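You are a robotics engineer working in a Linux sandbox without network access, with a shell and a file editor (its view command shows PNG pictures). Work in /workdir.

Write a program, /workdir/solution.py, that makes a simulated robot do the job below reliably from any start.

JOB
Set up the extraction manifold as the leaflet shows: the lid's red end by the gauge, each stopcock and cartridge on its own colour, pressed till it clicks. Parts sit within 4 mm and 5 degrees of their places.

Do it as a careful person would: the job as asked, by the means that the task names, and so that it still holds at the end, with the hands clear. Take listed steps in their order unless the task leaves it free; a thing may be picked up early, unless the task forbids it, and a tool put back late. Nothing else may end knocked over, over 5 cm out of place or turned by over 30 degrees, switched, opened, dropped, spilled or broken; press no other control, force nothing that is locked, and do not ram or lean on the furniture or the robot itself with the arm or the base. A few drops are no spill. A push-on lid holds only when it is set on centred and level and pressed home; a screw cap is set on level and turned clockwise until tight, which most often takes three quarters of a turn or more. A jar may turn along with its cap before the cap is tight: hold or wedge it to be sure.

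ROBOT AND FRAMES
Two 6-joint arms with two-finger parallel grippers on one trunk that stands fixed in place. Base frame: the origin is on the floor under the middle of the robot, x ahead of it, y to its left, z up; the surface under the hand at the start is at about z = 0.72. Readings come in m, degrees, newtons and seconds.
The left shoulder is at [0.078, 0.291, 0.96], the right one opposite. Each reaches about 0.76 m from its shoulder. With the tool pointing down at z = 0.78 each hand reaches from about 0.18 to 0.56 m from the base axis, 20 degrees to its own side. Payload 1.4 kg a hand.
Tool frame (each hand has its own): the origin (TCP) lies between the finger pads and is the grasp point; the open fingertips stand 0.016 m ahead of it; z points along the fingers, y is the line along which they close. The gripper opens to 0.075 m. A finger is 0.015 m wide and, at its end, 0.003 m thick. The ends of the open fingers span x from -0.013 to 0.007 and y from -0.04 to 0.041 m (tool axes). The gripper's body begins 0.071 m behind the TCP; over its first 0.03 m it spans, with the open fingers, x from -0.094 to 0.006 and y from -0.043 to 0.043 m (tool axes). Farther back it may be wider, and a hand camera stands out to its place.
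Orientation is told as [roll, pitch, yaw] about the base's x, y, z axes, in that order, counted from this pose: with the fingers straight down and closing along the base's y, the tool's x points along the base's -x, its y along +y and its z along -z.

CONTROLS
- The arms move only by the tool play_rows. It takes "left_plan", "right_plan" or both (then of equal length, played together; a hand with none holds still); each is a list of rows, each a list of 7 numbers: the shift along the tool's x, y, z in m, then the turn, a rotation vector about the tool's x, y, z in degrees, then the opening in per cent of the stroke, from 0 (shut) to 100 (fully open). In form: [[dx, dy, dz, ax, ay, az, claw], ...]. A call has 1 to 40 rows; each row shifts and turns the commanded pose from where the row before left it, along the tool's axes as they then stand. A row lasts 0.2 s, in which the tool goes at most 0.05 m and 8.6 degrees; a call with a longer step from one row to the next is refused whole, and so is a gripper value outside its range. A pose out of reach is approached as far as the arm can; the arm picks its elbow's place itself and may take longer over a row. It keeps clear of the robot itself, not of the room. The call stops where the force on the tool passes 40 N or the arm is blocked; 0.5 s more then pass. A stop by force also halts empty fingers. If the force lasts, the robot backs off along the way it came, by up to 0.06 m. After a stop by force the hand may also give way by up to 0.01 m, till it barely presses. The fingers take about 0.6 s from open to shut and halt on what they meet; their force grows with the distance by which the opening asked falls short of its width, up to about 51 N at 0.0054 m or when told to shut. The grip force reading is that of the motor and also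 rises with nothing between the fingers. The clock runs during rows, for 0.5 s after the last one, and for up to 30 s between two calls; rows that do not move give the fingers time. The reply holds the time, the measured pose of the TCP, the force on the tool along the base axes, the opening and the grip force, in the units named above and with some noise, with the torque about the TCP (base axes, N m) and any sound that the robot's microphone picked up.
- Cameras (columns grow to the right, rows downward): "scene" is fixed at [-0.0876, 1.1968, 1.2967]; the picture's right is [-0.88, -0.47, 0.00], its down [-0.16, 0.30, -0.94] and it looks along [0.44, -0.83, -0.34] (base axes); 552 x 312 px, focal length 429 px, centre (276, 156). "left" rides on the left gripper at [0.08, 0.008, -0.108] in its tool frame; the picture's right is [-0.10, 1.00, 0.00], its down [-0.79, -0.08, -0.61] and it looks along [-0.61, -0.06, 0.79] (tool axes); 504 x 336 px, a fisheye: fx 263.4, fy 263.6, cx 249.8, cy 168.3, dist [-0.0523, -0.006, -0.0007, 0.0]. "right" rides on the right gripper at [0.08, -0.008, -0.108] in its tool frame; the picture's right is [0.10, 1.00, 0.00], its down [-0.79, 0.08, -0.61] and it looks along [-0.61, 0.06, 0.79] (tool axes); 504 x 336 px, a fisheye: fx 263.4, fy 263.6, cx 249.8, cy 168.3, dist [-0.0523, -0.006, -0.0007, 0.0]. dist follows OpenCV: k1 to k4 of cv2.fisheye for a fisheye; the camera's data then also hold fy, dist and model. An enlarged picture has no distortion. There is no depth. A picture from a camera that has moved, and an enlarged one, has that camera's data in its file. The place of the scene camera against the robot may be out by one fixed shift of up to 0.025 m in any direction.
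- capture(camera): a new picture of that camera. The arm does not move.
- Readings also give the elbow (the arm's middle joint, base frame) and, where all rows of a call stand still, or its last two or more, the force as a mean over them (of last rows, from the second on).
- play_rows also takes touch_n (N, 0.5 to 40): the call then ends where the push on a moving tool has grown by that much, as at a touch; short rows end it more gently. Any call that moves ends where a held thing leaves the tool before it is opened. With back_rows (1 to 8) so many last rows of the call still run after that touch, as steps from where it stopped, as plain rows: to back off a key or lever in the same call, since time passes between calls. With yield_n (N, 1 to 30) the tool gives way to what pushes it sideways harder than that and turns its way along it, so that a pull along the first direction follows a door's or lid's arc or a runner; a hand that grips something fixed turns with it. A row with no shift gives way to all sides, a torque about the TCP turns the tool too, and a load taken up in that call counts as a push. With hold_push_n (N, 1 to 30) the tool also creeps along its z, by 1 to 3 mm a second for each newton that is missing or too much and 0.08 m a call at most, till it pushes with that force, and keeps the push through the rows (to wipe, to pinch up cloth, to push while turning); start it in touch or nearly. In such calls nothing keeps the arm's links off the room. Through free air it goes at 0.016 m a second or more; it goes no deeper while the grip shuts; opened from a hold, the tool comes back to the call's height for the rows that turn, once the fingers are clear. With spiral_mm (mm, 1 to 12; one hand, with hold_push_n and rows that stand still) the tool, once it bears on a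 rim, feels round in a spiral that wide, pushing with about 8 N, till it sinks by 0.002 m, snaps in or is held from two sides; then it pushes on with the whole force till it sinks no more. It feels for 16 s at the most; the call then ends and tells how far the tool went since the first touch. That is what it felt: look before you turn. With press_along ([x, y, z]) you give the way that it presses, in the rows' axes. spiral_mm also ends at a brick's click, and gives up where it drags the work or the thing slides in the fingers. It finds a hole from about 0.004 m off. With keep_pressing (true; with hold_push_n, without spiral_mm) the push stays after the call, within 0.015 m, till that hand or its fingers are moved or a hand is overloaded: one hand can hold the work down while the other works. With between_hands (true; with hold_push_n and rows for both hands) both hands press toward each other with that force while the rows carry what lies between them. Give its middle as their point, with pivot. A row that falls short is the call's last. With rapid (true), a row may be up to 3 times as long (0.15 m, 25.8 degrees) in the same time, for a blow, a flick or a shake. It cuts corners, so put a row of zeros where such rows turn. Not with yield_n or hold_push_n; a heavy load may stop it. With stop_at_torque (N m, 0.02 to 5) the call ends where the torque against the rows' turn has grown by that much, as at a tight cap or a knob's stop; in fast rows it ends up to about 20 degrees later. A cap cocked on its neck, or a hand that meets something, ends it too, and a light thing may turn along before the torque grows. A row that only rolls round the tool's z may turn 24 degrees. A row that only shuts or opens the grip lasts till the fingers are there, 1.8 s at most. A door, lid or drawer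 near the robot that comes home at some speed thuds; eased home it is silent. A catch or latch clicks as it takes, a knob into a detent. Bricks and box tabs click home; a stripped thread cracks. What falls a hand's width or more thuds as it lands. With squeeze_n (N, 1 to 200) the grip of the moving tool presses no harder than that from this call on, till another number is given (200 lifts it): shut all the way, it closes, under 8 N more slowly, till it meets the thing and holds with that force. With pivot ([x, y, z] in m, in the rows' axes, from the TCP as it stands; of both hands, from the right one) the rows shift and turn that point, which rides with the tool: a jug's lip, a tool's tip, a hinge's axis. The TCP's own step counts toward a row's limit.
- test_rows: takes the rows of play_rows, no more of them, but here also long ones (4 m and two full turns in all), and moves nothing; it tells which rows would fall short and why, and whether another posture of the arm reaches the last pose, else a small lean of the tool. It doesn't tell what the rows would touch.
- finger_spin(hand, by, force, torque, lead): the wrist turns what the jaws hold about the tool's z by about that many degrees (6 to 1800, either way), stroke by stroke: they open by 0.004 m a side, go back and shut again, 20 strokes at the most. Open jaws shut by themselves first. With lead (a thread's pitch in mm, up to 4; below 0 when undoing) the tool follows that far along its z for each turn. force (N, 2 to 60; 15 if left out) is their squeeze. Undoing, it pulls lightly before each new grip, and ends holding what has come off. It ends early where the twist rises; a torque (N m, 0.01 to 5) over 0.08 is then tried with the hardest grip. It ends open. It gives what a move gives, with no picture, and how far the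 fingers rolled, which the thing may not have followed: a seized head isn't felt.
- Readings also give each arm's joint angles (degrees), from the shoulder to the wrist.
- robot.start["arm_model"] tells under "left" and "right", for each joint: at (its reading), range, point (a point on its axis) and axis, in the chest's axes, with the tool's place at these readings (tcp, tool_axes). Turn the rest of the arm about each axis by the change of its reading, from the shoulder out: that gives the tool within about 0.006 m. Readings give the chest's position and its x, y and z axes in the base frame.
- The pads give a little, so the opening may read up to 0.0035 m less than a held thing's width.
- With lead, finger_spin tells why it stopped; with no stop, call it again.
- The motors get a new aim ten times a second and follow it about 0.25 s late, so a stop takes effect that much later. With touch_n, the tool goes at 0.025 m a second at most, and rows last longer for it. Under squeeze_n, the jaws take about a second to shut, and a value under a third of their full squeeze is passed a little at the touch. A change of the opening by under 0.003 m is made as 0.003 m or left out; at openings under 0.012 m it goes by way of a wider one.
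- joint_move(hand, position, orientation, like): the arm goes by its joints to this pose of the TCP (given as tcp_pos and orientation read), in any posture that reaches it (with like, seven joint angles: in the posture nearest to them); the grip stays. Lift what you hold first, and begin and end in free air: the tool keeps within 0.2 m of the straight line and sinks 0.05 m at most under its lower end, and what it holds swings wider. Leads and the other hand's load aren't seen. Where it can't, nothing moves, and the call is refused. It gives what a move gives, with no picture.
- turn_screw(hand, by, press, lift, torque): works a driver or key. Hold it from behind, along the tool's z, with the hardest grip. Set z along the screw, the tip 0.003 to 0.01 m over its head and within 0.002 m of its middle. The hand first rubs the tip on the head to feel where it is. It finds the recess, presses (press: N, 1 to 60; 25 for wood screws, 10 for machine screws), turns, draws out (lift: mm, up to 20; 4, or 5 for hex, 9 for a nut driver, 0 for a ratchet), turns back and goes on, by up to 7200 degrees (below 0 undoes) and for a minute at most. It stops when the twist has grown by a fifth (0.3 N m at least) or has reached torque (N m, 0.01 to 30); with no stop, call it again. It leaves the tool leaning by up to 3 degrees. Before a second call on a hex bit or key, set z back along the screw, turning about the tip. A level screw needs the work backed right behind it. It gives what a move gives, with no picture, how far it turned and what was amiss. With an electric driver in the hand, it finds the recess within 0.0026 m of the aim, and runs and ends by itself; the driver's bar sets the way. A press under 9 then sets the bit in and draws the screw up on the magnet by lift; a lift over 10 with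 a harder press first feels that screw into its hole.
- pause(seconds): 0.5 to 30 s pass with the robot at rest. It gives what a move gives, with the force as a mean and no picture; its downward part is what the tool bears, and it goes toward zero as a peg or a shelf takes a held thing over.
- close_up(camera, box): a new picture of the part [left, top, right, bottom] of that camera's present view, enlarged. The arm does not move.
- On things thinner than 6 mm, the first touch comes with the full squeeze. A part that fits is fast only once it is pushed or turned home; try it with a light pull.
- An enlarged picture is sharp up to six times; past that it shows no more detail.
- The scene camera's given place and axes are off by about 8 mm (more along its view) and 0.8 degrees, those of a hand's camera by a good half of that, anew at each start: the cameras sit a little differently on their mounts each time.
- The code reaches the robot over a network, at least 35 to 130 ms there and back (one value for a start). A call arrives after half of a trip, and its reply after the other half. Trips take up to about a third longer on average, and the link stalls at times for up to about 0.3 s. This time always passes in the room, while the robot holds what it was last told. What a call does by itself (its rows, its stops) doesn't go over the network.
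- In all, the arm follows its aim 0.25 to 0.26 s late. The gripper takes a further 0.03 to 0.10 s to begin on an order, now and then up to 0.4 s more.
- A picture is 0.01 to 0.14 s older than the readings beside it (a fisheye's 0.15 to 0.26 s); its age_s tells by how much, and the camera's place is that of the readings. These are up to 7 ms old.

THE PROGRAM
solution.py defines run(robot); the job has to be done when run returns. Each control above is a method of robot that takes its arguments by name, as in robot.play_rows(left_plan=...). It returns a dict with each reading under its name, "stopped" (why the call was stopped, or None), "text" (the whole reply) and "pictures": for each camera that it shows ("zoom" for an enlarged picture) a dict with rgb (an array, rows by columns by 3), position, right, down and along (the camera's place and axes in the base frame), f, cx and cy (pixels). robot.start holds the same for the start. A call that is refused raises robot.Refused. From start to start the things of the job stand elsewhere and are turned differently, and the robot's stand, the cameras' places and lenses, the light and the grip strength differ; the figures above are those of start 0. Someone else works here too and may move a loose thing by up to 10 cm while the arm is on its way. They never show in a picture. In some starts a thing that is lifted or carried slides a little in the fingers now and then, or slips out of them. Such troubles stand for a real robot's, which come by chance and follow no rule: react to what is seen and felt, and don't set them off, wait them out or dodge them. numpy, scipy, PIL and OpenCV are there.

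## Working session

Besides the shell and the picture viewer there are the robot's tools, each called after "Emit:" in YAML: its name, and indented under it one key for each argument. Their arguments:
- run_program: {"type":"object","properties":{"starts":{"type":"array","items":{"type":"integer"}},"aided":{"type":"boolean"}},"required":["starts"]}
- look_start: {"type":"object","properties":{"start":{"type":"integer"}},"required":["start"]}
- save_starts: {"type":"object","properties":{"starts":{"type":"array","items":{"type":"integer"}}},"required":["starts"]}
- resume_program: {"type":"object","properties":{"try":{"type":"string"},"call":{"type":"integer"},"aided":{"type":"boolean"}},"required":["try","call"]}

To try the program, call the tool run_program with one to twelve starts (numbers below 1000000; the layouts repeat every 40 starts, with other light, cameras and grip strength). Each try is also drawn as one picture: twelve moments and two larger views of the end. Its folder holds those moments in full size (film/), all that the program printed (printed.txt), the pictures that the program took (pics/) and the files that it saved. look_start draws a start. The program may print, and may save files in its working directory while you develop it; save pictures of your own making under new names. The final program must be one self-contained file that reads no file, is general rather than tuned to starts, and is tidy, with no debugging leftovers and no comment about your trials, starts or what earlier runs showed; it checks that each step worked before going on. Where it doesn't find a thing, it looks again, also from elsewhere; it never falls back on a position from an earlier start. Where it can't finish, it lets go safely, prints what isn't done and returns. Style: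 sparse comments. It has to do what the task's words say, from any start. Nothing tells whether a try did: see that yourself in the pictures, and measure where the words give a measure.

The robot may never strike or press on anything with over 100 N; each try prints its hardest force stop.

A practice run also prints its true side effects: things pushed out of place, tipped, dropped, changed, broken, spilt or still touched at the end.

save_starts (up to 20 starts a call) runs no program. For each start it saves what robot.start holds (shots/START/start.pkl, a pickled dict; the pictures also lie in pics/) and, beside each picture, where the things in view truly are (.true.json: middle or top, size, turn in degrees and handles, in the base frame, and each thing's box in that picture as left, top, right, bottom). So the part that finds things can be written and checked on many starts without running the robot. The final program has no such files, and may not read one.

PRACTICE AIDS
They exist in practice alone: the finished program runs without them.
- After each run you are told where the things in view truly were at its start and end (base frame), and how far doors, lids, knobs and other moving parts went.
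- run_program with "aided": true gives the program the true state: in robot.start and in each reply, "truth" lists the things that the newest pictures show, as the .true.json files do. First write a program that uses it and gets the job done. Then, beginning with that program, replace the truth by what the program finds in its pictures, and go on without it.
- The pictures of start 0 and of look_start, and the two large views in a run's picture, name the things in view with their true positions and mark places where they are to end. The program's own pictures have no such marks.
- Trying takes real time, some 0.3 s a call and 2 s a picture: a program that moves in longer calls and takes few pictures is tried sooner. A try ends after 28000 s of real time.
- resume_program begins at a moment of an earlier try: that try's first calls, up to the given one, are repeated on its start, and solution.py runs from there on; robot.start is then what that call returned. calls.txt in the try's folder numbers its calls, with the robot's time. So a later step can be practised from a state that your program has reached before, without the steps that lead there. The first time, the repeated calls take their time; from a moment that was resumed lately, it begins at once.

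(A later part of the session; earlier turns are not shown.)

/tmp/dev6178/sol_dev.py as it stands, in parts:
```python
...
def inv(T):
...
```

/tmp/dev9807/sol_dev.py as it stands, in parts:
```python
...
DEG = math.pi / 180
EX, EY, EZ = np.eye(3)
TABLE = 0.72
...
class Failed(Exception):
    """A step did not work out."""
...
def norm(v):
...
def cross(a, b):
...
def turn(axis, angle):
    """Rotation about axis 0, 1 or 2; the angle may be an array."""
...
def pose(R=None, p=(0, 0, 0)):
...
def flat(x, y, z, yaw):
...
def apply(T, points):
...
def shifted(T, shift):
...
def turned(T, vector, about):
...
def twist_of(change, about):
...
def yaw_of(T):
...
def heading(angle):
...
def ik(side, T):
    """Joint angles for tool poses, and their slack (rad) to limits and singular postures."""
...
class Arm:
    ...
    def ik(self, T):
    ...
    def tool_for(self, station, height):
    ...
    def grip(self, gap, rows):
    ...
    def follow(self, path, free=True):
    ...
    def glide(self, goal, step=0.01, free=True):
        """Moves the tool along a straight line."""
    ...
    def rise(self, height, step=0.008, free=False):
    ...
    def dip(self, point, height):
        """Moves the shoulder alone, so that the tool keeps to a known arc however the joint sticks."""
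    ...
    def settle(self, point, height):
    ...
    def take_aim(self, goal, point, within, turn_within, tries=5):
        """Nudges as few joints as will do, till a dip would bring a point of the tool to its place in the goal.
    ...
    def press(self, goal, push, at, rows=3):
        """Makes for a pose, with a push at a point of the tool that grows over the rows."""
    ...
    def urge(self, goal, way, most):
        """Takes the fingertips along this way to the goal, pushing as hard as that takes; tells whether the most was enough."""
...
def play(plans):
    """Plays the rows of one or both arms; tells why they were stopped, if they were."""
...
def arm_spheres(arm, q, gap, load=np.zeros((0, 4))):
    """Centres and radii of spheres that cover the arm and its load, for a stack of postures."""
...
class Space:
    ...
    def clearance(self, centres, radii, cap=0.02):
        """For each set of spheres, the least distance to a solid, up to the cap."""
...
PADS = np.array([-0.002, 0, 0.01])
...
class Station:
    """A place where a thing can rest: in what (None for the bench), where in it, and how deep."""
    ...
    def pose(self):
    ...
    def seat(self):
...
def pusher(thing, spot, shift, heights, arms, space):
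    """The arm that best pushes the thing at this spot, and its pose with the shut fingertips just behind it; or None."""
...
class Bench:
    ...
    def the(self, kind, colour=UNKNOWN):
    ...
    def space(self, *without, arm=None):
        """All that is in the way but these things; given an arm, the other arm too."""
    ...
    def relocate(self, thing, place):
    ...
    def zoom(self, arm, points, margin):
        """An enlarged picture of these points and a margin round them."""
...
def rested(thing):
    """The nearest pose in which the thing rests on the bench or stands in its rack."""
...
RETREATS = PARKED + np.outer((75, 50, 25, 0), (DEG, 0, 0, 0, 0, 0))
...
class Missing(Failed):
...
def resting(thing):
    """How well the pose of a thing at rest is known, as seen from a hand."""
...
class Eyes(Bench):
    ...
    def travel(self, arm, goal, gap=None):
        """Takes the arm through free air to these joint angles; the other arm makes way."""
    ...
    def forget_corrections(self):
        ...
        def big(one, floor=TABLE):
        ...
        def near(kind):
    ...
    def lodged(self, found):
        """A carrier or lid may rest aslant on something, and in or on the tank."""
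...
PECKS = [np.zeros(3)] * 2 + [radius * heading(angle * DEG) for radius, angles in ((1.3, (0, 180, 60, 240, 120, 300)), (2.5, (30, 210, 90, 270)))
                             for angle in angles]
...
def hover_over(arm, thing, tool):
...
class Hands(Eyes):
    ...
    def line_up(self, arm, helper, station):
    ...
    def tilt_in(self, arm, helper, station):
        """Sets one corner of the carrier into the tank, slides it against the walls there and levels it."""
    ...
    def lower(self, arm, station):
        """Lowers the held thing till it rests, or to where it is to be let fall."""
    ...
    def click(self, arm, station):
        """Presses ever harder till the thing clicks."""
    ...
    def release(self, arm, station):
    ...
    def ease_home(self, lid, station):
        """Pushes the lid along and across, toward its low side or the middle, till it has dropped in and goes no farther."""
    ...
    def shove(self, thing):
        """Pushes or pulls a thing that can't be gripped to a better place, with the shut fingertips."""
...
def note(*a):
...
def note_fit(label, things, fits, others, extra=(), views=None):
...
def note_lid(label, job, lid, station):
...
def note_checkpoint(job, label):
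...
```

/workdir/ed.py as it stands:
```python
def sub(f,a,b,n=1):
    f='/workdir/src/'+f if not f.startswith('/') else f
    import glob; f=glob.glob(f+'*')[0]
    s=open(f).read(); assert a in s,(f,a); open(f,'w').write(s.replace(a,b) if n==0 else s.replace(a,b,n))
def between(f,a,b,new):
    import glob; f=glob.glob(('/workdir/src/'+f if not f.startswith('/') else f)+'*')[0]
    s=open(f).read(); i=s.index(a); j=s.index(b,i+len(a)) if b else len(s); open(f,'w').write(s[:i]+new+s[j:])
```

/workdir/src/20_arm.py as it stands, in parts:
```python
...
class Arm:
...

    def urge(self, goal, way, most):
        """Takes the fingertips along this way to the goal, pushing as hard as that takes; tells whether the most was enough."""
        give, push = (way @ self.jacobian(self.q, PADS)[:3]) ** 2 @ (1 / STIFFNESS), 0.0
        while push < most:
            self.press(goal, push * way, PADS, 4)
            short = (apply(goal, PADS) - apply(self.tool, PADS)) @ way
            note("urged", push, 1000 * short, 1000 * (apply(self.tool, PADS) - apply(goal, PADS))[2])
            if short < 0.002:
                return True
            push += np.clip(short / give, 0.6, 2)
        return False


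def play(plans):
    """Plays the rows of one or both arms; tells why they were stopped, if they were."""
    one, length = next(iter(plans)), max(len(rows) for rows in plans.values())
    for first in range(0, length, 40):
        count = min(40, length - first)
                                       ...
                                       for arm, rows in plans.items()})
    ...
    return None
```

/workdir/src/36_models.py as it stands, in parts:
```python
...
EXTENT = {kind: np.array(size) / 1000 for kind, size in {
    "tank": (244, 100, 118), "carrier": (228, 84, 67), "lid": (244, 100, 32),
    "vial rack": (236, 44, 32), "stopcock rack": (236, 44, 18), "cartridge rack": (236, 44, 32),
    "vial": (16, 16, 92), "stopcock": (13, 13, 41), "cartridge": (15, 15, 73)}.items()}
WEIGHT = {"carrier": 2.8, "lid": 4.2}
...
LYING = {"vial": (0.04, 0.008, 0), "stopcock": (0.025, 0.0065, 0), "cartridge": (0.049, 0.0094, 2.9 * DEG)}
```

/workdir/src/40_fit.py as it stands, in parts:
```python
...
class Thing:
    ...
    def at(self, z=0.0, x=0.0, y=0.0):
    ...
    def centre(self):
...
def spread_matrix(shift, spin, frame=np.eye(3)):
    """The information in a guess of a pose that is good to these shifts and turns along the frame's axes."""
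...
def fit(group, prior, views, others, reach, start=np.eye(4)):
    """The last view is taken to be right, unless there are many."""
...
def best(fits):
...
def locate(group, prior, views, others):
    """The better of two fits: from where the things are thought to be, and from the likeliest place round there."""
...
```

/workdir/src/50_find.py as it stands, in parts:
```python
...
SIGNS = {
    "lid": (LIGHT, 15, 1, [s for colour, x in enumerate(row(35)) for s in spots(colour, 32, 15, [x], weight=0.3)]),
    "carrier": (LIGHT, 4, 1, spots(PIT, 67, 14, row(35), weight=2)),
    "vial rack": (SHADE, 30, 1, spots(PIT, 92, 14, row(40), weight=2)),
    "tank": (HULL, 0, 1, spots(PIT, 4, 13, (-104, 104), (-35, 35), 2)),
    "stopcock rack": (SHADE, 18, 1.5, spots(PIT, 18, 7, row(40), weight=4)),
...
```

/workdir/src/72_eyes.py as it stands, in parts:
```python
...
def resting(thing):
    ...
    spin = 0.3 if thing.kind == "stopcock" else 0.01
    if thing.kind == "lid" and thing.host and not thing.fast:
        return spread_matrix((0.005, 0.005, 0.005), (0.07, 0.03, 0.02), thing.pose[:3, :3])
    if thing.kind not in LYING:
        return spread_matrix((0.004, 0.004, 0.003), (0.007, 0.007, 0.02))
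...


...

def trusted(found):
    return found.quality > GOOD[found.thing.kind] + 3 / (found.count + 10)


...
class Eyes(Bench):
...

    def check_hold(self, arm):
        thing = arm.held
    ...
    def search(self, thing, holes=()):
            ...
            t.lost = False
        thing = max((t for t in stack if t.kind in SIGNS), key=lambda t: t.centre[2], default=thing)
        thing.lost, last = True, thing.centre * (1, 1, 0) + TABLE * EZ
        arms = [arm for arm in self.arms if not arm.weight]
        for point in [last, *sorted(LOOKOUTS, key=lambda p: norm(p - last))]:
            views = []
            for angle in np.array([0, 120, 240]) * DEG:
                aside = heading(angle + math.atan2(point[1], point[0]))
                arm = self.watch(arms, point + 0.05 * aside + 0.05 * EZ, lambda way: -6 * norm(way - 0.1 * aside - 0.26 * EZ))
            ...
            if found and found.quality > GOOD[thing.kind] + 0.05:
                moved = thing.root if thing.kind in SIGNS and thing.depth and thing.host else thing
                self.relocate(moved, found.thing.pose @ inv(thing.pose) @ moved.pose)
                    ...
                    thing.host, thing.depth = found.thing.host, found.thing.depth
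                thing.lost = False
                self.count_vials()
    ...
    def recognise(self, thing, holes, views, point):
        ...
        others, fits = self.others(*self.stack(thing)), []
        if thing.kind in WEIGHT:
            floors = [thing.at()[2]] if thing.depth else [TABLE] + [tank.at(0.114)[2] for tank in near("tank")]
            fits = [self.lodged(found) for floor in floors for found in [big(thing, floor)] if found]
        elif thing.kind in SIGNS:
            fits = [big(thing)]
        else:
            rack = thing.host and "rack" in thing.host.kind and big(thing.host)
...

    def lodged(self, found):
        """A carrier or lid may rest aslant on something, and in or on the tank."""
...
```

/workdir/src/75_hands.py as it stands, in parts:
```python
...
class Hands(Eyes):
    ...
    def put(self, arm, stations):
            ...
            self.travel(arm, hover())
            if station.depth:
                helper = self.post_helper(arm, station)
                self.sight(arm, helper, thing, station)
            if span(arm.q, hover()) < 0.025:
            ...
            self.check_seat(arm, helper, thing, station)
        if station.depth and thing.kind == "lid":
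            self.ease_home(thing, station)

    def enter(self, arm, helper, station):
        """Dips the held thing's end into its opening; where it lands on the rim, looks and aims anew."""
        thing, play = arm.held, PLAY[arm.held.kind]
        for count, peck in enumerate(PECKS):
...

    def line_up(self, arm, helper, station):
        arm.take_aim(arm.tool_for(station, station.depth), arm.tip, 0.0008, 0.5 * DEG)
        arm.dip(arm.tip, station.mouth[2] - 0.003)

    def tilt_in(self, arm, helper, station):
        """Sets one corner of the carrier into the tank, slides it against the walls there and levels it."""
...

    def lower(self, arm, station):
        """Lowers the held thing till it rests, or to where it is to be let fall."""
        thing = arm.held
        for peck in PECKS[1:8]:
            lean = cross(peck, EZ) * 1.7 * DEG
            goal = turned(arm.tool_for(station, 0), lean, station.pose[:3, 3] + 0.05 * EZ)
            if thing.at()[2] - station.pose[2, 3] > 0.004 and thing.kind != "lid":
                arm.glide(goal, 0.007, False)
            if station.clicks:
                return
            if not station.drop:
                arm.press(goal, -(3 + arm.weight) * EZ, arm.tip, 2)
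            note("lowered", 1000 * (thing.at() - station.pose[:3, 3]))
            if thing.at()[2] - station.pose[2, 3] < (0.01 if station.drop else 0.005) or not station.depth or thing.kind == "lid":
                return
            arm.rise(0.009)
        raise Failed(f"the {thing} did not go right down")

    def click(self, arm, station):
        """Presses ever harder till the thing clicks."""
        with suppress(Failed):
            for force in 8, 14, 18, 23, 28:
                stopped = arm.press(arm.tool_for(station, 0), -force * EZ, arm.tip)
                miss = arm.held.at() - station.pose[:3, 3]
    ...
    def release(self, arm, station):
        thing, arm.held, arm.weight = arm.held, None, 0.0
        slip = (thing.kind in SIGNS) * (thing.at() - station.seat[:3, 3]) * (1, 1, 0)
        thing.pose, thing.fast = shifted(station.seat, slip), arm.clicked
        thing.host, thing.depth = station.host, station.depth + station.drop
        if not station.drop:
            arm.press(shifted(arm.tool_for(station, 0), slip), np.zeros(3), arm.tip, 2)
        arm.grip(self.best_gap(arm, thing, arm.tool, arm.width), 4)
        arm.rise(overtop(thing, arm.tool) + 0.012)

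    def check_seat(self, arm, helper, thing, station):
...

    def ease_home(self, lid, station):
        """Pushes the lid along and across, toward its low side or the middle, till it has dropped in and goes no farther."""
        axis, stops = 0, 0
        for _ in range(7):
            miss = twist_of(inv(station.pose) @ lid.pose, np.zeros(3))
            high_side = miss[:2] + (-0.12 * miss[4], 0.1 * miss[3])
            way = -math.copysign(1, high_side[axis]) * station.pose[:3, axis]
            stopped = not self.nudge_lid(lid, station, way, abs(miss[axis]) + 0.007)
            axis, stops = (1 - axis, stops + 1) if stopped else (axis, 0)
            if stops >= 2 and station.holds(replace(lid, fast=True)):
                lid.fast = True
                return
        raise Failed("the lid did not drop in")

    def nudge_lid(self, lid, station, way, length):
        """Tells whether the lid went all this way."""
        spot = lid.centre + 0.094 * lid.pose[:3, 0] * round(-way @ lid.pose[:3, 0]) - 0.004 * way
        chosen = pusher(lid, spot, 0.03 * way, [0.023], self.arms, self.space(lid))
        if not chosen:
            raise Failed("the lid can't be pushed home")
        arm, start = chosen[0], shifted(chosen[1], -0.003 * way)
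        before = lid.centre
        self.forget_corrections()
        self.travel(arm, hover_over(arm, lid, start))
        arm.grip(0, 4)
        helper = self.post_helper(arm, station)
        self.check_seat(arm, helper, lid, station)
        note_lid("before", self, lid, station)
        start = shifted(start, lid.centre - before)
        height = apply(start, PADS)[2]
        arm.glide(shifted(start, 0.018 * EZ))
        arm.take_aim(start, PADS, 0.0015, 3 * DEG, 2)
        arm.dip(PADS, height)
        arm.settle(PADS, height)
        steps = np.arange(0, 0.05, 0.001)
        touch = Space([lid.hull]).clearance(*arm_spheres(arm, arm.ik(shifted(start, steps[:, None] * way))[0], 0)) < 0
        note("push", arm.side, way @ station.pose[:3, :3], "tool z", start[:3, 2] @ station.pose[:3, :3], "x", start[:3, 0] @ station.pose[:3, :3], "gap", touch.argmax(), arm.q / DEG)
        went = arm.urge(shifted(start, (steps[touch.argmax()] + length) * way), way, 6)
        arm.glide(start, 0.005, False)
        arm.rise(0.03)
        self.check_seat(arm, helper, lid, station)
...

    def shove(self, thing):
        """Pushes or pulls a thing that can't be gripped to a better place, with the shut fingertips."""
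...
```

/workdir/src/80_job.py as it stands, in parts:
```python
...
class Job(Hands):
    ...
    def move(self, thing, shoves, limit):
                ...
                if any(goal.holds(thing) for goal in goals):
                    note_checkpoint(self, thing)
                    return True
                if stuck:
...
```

```bash
cd /workdir && cat > /tmp/e.py <<'E'
from ed import *
between('20',"    def urge(","\n\ndef play(",'''    def urge(self, way, length, most):
        """Steps the fingertips along this way, pushing as hard as that takes up to the most; returns how far they got."""
        start, gone, push, risen = self.tool, 0.0, 0.0, 0.0
        for _ in range(16):
            if gone < length and push <= most:
                self.press(shifted(start, (gone + 0.005) * way - risen * EZ), push * (way - 0.25 * EZ), PADS, 2)
                moved = apply(self.tool, PADS) - apply(start, PADS)
                note("urged", push, 1000 * moved @ way, 1000 * moved[2])
                push = push + 1.5 if moved @ way < gone + 0.002 else max(push - 1.5, 0)
                gone, risen = moved @ way, np.clip(risen + 0.7 * moved[2], -0.004, 0.008)
        return gone
''')
between('75',"    def ease_home(","    def shove(",'''    def ease_home(self, lid, station):
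        """Pushes the lid along and across, toward its low side or the middle, till it has dropped in and goes no farther."""
        def miss():
            return twist_of(inv(flat(*station.pose[:3, 3], yaw_of(station.pose))) @ lid.pose, np.zeros(3))

        axis, stops = 0, 0
        for count in range(7):
            off = miss()
            high_side = off[:2] + (-0.12 * off[4], 0.15 * off[3])
            way = -math.copysign(1, high_side[axis]) * heading(yaw_of(lid.pose) + axis * math.pi / 2)
            stopped = self.nudge_lid(lid, way, abs(off[axis]) + 0.015, 5 + count / 2)
            axis, stops = (1 - axis, stops + 1) if stopped else (axis, 0)
            note_lid(f"after {not stopped}", self, lid, station)
            if stops >= 2 and norm(miss()[:3]) < 0.018 and norm(miss()[3:5]) < 3.2 * DEG:
                self.relocate(station.host, flat(*lid.at()[:2], TABLE, yaw_of(lid.pose)))
                lid.pose, lid.fast = station.pose, True
                return
        raise Failed("the lid did not drop in")

    def nudge_lid(self, lid, way, length, force):
        """Pushes the lid by its bar; tells whether it came to a stop within this length."""
        spot = lid.centre + 0.094 * lid.pose[:3, 0] * round(-way @ lid.pose[:3, 0]) - 0.004 * way
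        chosen = pusher(lid, spot, 0.035 * way, [0.0205], self.arms, self.space(lid))
        if not chosen:
            raise Failed("the lid can't be pushed home")
        arm, start = chosen[0], shifted(chosen[1], -0.003 * way - lid.centre)
        self.forget_corrections()
        self.travel(arm, hover_over(arm, lid, shifted(start, lid.centre)))
        arm.grip(0, 4)
        self.spot_lid(arm, lid)
        note_lid("before", self, lid, Station(self.the("tank"), flat(0, 0, 0.109, 0)))
        start = shifted(start, lid.centre)
        arm.glide(shifted(start, 0.02 * EZ))
        arm.take_aim(start, PADS, 0.0015, 3 * DEG, 2)
        arm.dip(PADS, apply(start, PADS)[2])
        arm.settle(PADS, apply(start, PADS)[2])
        steps = np.arange(0, 0.05, 0.001)
        touch = Space([lid.hull]).clearance(*arm_spheres(arm, arm.ik(shifted(start, steps[:, None] * way))[0], 0)) < 0
        note("push", arm.side, way @ lid.pose[:3, :3], "tool z", start[:3, 2] @ lid.pose[:3, :3], "x", start[:3, 0] @ lid.pose[:3, :3], "gap", touch.argmax(), arm.q / DEG)
        gone = arm.urge(way, steps[touch.argmax()] + length, force) - steps[touch.argmax()]
        lid.pose = shifted(lid.pose, max(gone - 0.005, 0) * way)
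        arm.glide(start, 0.005, False)
        arm.rise(0.035)
        self.spot_lid(arm, lid)
        return gone < length

''')
between('75',"        thing, arm.held, arm.weight = arm.held, None, 0.0\n        slip","        arm.grip(self.best_gap",'''        thing, arm.held, arm.weight = arm.held, None, 0.0
        slip = (thing.kind in SIGNS) * (thing.at() - station.seat[:3, 3]) * (1, 1, 0)
        thing.pose, thing.fast = shifted(station.seat, slip), arm.clicked
        thing.host, thing.depth = station.host, station.depth + station.drop
        if thing.kind in LYING:
            arm.press(arm.tool_for(station, 0), np.zeros(3), arm.tip, 2)
        elif not station.drop:
            arm.follow([arm.q], False)
''')
between('75',"    def line_up(","    def tilt_in(",'''    def line_up(self, arm, helper, station):
        arm.take_aim(arm.tool_for(station, station.depth), arm.tip, 0.0008, 0.5 * DEG)

''')
between('75',"    def lower(","    def click(",'''    def lower(self, arm, station):
        """Lowers the held thing till it rests, or to where it is to be let fall."""
        thing = arm.held
        if thing.kind == "lid" and station.depth:
            arm.dip(arm.tip, station.pose[2, 3] - 0.006)
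            note("lowered", 1000 * (thing.at() - station.pose[:3, 3]))
            return
        for peck in PECKS[1:8]:
            lean = cross(peck, EZ) * 1.7 * DEG
            goal = turned(arm.tool_for(station, 0), lean, station.pose[:3, 3] + 0.05 * EZ)
            if thing.at()[2] - station.pose[2, 3] > 0.004:
                arm.glide(goal, 0.007, False)
            if station.clicks:
                return
            if not station.drop:
                arm.press(goal, -(3 + arm.weight) * EZ, arm.tip, 2)
            note("lowered", 1000 * (thing.at() - station.pose[:3, 3]))
            if thing.at()[2] - station.pose[2, 3] < (0.01 if station.drop else 0.005) or not station.depth:
                return
            arm.rise(0.009)
        raise Failed(f"the {thing} did not go right down")

''')
# the lid gets its own short path
between('75',"    def line_up(","    def tilt_in(",'''    def set_lid_on(self, arm, helper, station):
        lid = arm.held
        arm.take_aim(arm.tool_for(station, station.depth), arm.tip, 0.0008, 0.5 * DEG)
        arm.dip(arm.tip, station.pose[2, 3] - 0.006)
        note("lowered", 1000 * (lid.at() - station.pose[:3, 3]))
        self.release(arm, station)
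        self.spot_lid(arm, lid)
        self.ease_home(lid, station)

''')
sub('75','''        if thing.kind == "lid" and station.depth:
            arm.dip(arm.tip, station.pose[2, 3] - 0.006)
            note("lowered", 1000 * (thing.at() - station.pose[:3, 3]))
            return
''','')
sub('75','''        if station.depth:
            {"carrier": self.tilt_in, "lid": self.line_up}.get(thing.kind, self.enter)(arm, helper, station)
''','''        if station.depth and thing.kind == "lid":
            self.set_lid_on(arm, station)
            return
        if station.depth:
            (self.tilt_in if thing.kind == "carrier" else self.enter)(arm, helper, station)
''')
sub('75',"def set_lid_on(self, arm, helper, station)","def set_lid_on(self, arm, station)")
sub('75','''        if station.depth and thing.kind == "lid":
            self.ease_home(thing, station)
''','')
sub('72','''    if thing.kind == "lid" and thing.host and not thing.fast:
        return spread_matrix((0.005, 0.005, 0.005), (0.07, 0.03, 0.02), thing.pose[:3, :3])
''','')
sub('72','''    def check_hold(''','''    def spot_lid(self, arm, lid):
        """Finds how the loose lid lies on the tank: level, or with either side dropped in."""
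        views, others = [self.zoom(arm, lid.corners, 0.015)], self.others(lid)
        level = flat(*lid.at()[:2], lid.host.at(0.1135)[2], yaw_of(lid.pose))
        prior = spread_matrix((0.005, 0.005, 0.005), (0.025, 0.025, 0.015), level[:3, :3])
        found = best([locate([replace(lid, pose=level @ pose(turn(0, roll * DEG)))], prior, views, others) for roll in (0, -5, 5)])
        note_fit("lid", [lid], [found], others)
        if not trusted(found):
            raise Missing(lid)
        lid.pose = found.thing.pose

    def check_hold(''')
sub('72','''        thing = max((t for t in stack if t.kind in SIGNS), key=lambda t: t.centre[2], default=thing)
''','''        thing = max([thing] + [t for t in stack if t.kind in SIGNS and t.fast], key=lambda t: t.centre[2])
''')
sub('72','''        arms = [arm for arm in self.arms if not arm.weight]
''','''        arms = [arm for arm in self.arms if not arm.weight]
        for arm in (arm for arm in self.arms if arm.weight):
            with suppress(Barred):
                self.travel(arm, RETREATS[1])
''')
between('72',"                moved = thing.root if","                thing.lost = False",'''                if thing.kind in SIGNS and thing.fast:
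                    root = thing.root
                    self.relocate(root, rested(root.moved(found.thing.pose @ inv(thing.pose))))
                else:
                    self.relocate(thing, found.thing.pose)
                    thing.host, thing.depth = found.thing.host, found.thing.depth
''')
between('72',"        if thing.kind in WEIGHT:\n            floors","        elif thing.kind in SIGNS:",'''        if thing.kind in WEIGHT and not thing.fast:
            inside = [0.009] * (thing.kind == "carrier")
            floors = [TABLE] + [tank.at(height)[2] for tank in near("tank") for height in [0.114] + inside]
            guesses = [found.thing for floor in floors for found in [big(thing, floor)] if found]
            guesses += [wedged(thing, tank, end) for tank in near("tank") for end in (-1, 1) if inside]
            fits = [self.lodged(guess, views) for guess in guesses]
''')
sub('72',"            fits = [big(thing)]\n","            fits = [big(thing, thing.at()[2] if thing.fast else TABLE)]\n")
between('72',"    def lodged(",None,'''    def lodged(self, guess, views):
        """A carrier or lid may rest aslant on something, and in or on the tank."""
        loose = spread_matrix((0.008, 0.008, 0.01), (0.12, 0.06, 0.04), guess.pose[:3, :3])
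        found, aslant, tank = fit([guess], resting(guess), views, [], 0.002), locate([guess], loose, views, []), self.the("tank")
        found = aslant if aslant.quality > found.quality + 0.08 else found
        x, y, z = apply(inv(tank.pose), found.thing.at())
        if abs(x) < 0.12 and abs(y) < 0.05:
            found.thing.host, found.thing.depth = tank, max(EXTENT["tank"][2] - z, 0)
        return found
''')
sub('72','''def trusted(''','''def wedged(carrier, tank, end):
    """The carrier with one end down in the tank and the other on its rim."""
    return Thing(carrier.kind, tank.pose @ pose(turn(1, -end * 27 * DEG), (end * 0.016, 0, 0.064)))


def trusted(''')
sub('80','''                    note_checkpoint(self, thing)
''','''                    thing.fast |= thing.kind in WEIGHT
                    note_checkpoint(self, thing)
''')
E
PYTHONPATH=/workdir python3 /tmp/e.py && grep -n "class Thing" -A50 src/35_shapes.py src/36_models.py src/40_fit.py | head -70; sed -n 60,125p src/50_find.py
```

```text
src/40_fit.py:8:class Thing:
src/40_fit.py-9-    kind: str
src/40_fit.py-10-    pose: np.ndarray
src/40_fit.py-11-    colour: int = UNKNOWN
src/40_fit.py-12-    host: "Thing" = None
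src/40_fit.py-13-    depth: float = 0.0
src/40_fit.py-14-    lost: bool = False
src/40_fit.py-15-    fast: bool = False
src/40_fit.py-16-
src/40_fit.py-17-    def __str__(self):
src/40_fit.py-18-        return self.kind if self.colour == UNKNOWN else f"{COLOURS[self.colour]} {self.kind}"
src/40_fit.py-19-
src/40_fit.py-20-    @property
src/40_fit.py-21-    def shape(self):
src/40_fit.py-22-        return SHAPES[self.kind]
src/40_fit.py-23-
src/40_fit.py-24-    @property
src/40_fit.py-25-    def solids(self):
src/40_fit.py-26-        own = self.shape.solids
src/40_fit.py-27-        return replace(own, pose=self.pose @ own.pose, paint=np.where(own.paint == OWN, self.colour, own.paint))
src/40_fit.py-28-
src/40_fit.py-29-    @property
src/40_fit.py-30-    def hull(self):
src/40_fit.py-31-        return replace(HULLS[self.kind], pose=self.pose @ HULLS[self.kind].pose)
src/40_fit.py-32-
src/40_fit.py-33-    @property
src/40_fit.py-34-    def axis(self):
src/40_fit.py-35-        return self.pose[:3, 2]
src/40_fit.py-36-
src/40_fit.py-37-    @property
src/40_fit.py-38-    def upright(self):
src/40_fit.py-39-        return self.pose[2, 2] > 0.7
src/40_fit.py-40-
src/40_fit.py-41-    @property
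src/40_fit.py-42-    def root(self):
src/40_fit.py-43-        return self.host.root if self.host else self
src/40_fit.py-44-
src/40_fit.py-45-    def at(self, z=0.0, x=0.0, y=0.0):
src/40_fit.py-46-        return apply(self.pose, [x, y, z])
src/40_fit.py-47-
src/40_fit.py-48-    @property
src/40_fit.py-49-    def centre(self):
src/40_fit.py-50-        return self.at(EXTENT[self.kind][2] / 2)
src/40_fit.py-51-
src/40_fit.py-52-    @property
src/40_fit.py-53-    def corners(self):
src/40_fit.py-54-        return apply(self.pose, np.array(list(product((-0.5, 0.5), (-0.5, 0.5), (0, 1)))) * EXTENT[self.kind])
src/40_fit.py-55-
src/40_fit.py-56-    def moved(self, change):
src/40_fit.py-57-        return replace(self, pose=change @ self.pose)
src/40_fit.py-58-
            return cv2.dilate(np.clip(rim - self.map(LIGHT, height, size // 2), 0, 0.4), np.ones((2 + size // 10,) * 2))
        if size > 3:
            return cv2.GaussianBlur(self.map(cue, height), (0, 0), size / 3000 / CELL)
        if cue == HULL:
            return self.map(GLASS, 4) * self.map(GLASS, 110)
        if cue == BRIGHT:
            return np.max([self.map(colour, height) for colour in range(6)], 0)
        if cue == SHADE:
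            return np.clip(-self.map(LIGHT, height), 0, 0.4)
        total, weights = np.zeros((2,) + self.xy.shape[:2], np.float32)
        for where, weight, hsv in self.plane(height):
            total[where] += weight * (np.minimum(hsv[:, 2] * (1 - hsv[:, 1] / 2), 1.5) - 1 if cue == LIGHT else likeness(cue, hsv))
            weights[where] += weight
        return total / (weights + 0.03)

    def peaks(self, score, least):
        tops = (score == cv2.dilate(score, np.ones((7, 7)))) & (score > least)
        return [(s, *xy) for s, xy in zip(score[tops], self.xy[tops])]

    def search(self, kind, count, others):
        """The likeliest places and turns of a big thing, clear of the others."""
        free, found = (self.xy[..., 0] > 0.255).astype(np.float32), []
        cue, height, weight, marks = SIGNS[kind]
        length, width = 1000 * EXTENT[kind][:2]
        body, along = self.map(cue, height, 10), row(length / 6)
        for other in others:
            local = abs((self.xy - other.pose[:2, 3]) @ other.pose[:2, :2])
            free[(local < np.array(EXTENT[other.kind][:2]) / 2 + 0.008).all(-1)] = 0
        for yaw in np.arange(0, 360 if kind == "lid" else 180, 2) * DEG:
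            R = turn(2, yaw)[:2, :2]

            def mean(image, xs, ys):
                return sum(slid(image, *R @ (x, y)) for x in xs for y in ys) / len(xs) / len(ys)

            sides = np.maximum(*(mean(body, along, [s * (width / 2 + 12)]) for s in (1, -1)))
            ends = mean(body, (-length / 2 - 12, length / 2 + 12), [0])
            score = weight * (mean(body, along, (12 - width / 2, width / 2 - 12)) - 0.7 * sides - 0.3 * ends)
            score += sum(share * mean(self.map(*key), [x], [y]) for key, x, y, share in marks)
            score *= mean(free, (-80, 0, 80), [0]) > 0.99
            found += [(*peak, yaw) for peak in self.peaks(score, max(0.6 * score.max(), 0.05))]
        kept = []
        for _, x, y, yaw in sorted(found, reverse=True):
            if len(kept) < count and all(math.hypot(x - a, y - b) > 0.02 or abs(wrap(2 * (yaw - c))) > 0.5 for a, b, c in kept):
                kept.append((x, y, yaw))
        return [flat(x, y, self.floor, yaw) for x, y, yaw in kept]


def best_views(thing, views, count):
    """The views that show the thing largest and from above."""
    def worth(v):
        points = apply(thing.pose, np.array(list(product((-0.5, 0, 0.5), [0], (0, 1)))) * EXTENT[thing.kind])
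        away = v.eye - thing.centre
        return v.sees(v.project(points)).mean() ** 2 * min(v.lens.f[0], 600) / norm(away) * max(unit(away)[2], 0) ** 0.5
    return [v for w, v in sorted(((worth(v), v) for v in views), key=lambda pair: pair[0])[-count:] if w > 50]


def best_fit(guesses, views, others, prior, reach, count=4):
    seen = [(guess, best_views(guess, views, count)) for guess in guesses]
    return best([fit([guess], prior(guess), shown_in, others, reach) for guess, shown_in in seen if shown_in])


def on_bench(thing):
    return spread_matrix((0.02, 0.02, 0.003), (0.002, 0.002, 0.2))


def upright(thing):
```

```bash
cd /workdir && ls && wc -l src/* && cat mock.py && cat exp/f.py exp/w.py && cat t51.py
```

```text
build.py
cache
dev.py
e1.py
e2.py
e3.py
e4.py
e5.py
e6.py
ed.py
exp
lay.py
lg.sh
mock.py
mont.py
mv.py
old
pics
plan.py
runs
scatter.py
shots
sm.py
solution.py
src
start0
t44.py
t45.py
t46.py
t47.py
t50.py
t51.py
t52.py
t53.py
t54.py
t55.py
t56.py
t57.py
t58.py
t59.py
t60.py
t61.py
t62.py
t63.py
t64.py
t65.py
t70.py
t71.py
t72.py
t73.py
t74.py
t75.py
t76.py
t80.py
t81.py
t82.py
t83.py
t84.py
t85.py
t90.py
t91.py
t92.py
t93.py
t94.py
t95.py
v
   211 src/10_base.py
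   300 src/20_arm.py
   220 src/30_view.py
   147 src/35_shapes.py
    49 src/36_models.py
   257 src/40_fit.py
   172 src/50_find.py
   172 src/60_space.py
   168 src/62_grips.py
   129 src/64_routes.py
   135 src/70_bench.py
   291 src/72_eyes.py
   333 src/75_hands.py
   163 src/80_job.py
   150 src/90_dev.py
  2897 total
# kinematic stand-in for the robot: checks logic and planning only
from dev import *
import sol_dev as M
class Robot:
    class Refused(Exception): pass
    def __init__(s,job):
        s.job=job; s.T={a.side:a.aim_pose.copy() for a in job.arms}; s.t=0; s.pics=0; s.calls=0; s.gap={k:.075 for k in SIDES}; s.text=''
        s.q={a.side:a.motor.copy() for a in job.arms}; s.rng=np.random.default_rng(0)
    def reply(s):
        r={'stopped':None,'text':s.text,'time_s':s.t}; s.text=''
        for k,q in s.q.items():
            r[k+'_joint angles']=np.insert(q,2,0)/DEG; r[k+'_tcp_pos']=fk(k,q)[:3,3]; r[k+'_finger_gap']=s.gap[k]; r[k+'_ft_force']=np.zeros(3)
        return r
    def play_rows(s,left_plan=None,right_plan=None,**k):
        for a,p in zip(s.job.arms,(left_plan,right_plan)):
            if p:
                assert len(p)<=40
                for r in p:
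                    assert norm(r[:3])<=.05 and norm(r[3:6])<=8.6
                    s.T[a.side]=s.T[a.side]@pose(rot(np.array(r[3:6])*DEG),r[:3])
                    aim=ik(a.side,s.T[a.side])[0]; q=s.q[a.side]
                    aim=aim-(a.weight*a.jacobian(q,a.tip)[2]/STIFFNESS if a.weight else 0)
                    F=DRAG+DRAG_PER_NM*abs(gravity_torque(a.side,q))
                    s.q[a.side]=np.where(abs(aim-q)>F+.02*DEG,aim-np.sign(aim-q)*(F-s.rng.random(6)*SCATTER[0]),q)
                    q=s.q[a.side]; low=lambda:apply(a.fk(q+a.wind(q,a.way)),TIP_CORNERS)[:,2].min()-TABLE+.0005
                    if low()<0: q[1]-=low()/a.jacobian(q,PADS)[2,1]
                if abs(ik(a.side,s.T[a.side])[0]-a.aim).max()>.01 and len(p)<40: M.note('TROUBLE',f'DESYNC {a.side} {(a.aim/DEG).round()} {(ik(a.side,s.T[a.side])[0]/DEG).round()}')
                s.gap[a.side]=p[-1][6]*.00075 or a.width; n=len(p)
        s.t+=.2*n+.6; s.calls+=1; return s.reply()
def job_for(s,quiet=True):
    B=bench(s); J=Job.__new__(Job); J.__dict__.update(B.__dict__)
    for a,q in zip(J.arms,(SURVEY[-1],SURVEY[0])): a.motor=q.copy(); a.aim=q.copy(); a.aim_pose=fk(a.side,q); a.gap=.075; a.adrift=False
    R=J.robot=Robot(J)
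    for a in J.arms: a.robot=R
    class V:
        def __init__(v,arm): v.arm=arm; v.pose=np.eye(4)
        def moved(v,c): return v
    def zoom(arm,*a): R.pics+=1; return V(arm)
    J.zoom=zoom
    M.fit_all=lambda groups,priors,views,*a,**k: [Fit(replace(g[0]),np.eye(4),[np.ones(100)],views) for g in groups]; M.best_roll=lambda t,*a:t
    M.note_lid=M.note_fit=M.note_checkpoint=M.note_nudge=lambda *a:None
    M.note_reply=lambda r,p:M.DEV.update(t=r['time_s'])
    def search(thing,holes=()): thing.lost=False; M.note('SEARCH')
    J.search=search
    def press(arm,goal,push,at,rows=3):
        if push[2]<-13: R.text='snap'
        return PRESS(arm,goal,0*push,at,rows)
    M.Arm.press=press
    M.Arm.urge=lambda arm,goal,way,most: URGE(arm,goal,way,most) and False
    if quiet: M.note=lambda *a:None
    return J
PRESS=Arm.press; URGE=Arm.urge
if __name__=='__main__':
    J=job_for(int(sys.argv[1]),False)
    [J.place(J.members(k)[3:4] or J.members(k)) for k in STEPS]; print(J.robot.pics,J.robot.calls,time.process_time())
def run(robot):
    DEV['limit'] = 620
    def steps(job):
        for kind in "carrier", "lid":
            job.place(job.members(kind))
        lid, plain = job.the("lid"), job.line_up
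        for k in range(3):
            if DEV['t'] > 420:
                break
            off = np.r_[np.random.default_rng(start_number() * 7 + k).choice([-0.0025, 0.0025], 2), 0]
            note("OFFSET", off)
            job.line_up = lambda arm, helper, station: plain(arm, helper, replace(station, local=shifted(station.local, off)))
            lid.fast = False
            job.place([lid])
        job.park()
        print("DONE", round(DEV['t']))
    dev_run(robot, steps)
whole_run = run
plain_move = Job.move


def capped_move(job, thing, shoves, limit):
    DEV['limit'] = min(DEV['t'] + (420 if thing.kind in SIGNS else 300), 2000)
    try:
        return plain_move(job, thing, shoves, limit)
    except TimeoutError:
        print("CAP", thing, round(DEV['t']))
        note("CAP", thing)
        if DEV['t'] > 2000 or thing.kind in SIGNS:
            raise
        DEV['limit'] = DEV['t'] + 100
        job.let_go()
        return True
    finally:
        DEV['limit'] = 2100


Job.move = capped_move


def run(robot):
    def steps(job):
        for kind in STEPS:
            try:
                job.place([t for t in job.members(kind) if not t.fast and (kind != "cartridge" or job.the("stopcock", t.colour).fast)])
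            except Failed as e:
                print("FAILED", e)
                if kind in SIGNS:
                    break
        job.park()
        print("DONE", round(DEV['t']))
    dev_run(robot, steps)
from mock import *
for s in map(int,sys.argv[1:]):
    J=job_for(s); out=[]; t0=time.process_time()
    def nt(*a):
        n=len(out)
        if a[0]=='==': out.append(' |'+''.join(w[0] for w in str(a[1]).split()))
        if a[0]=='leg': out.append(f" {a[1][0]}{a[2]:.0f}t{a[4]:.0f}")
        if a[0]=='seat' and a[1]>5: out.append(f" SEAT{a[1]:.0f}")
        if a[0]=='press' and a[1]==7: out.append(f"P{a[2]:.0f}")
        if a[0]=='shoved': out.append(f" SHOVE{a[2]*1000:.0f}")
        if a[0]=='STUCK': out.append("?")
        if a[0]=='TROUBLE' and out.count(f" [{a[1]}]")<2: out.append(f" [{a[1]}]")
    M.note=nt
    try:
        for k in STEPS: J.place(J.members(k))
        J.park()
    except Failed as e: out.append(f" FAILED {e}")
    print(s,f"t{J.robot.t:.0f} pics{J.robot.pics} cpu{time.process_time()-t0:.0f}",''.join(out)[:900],flush=True)
```

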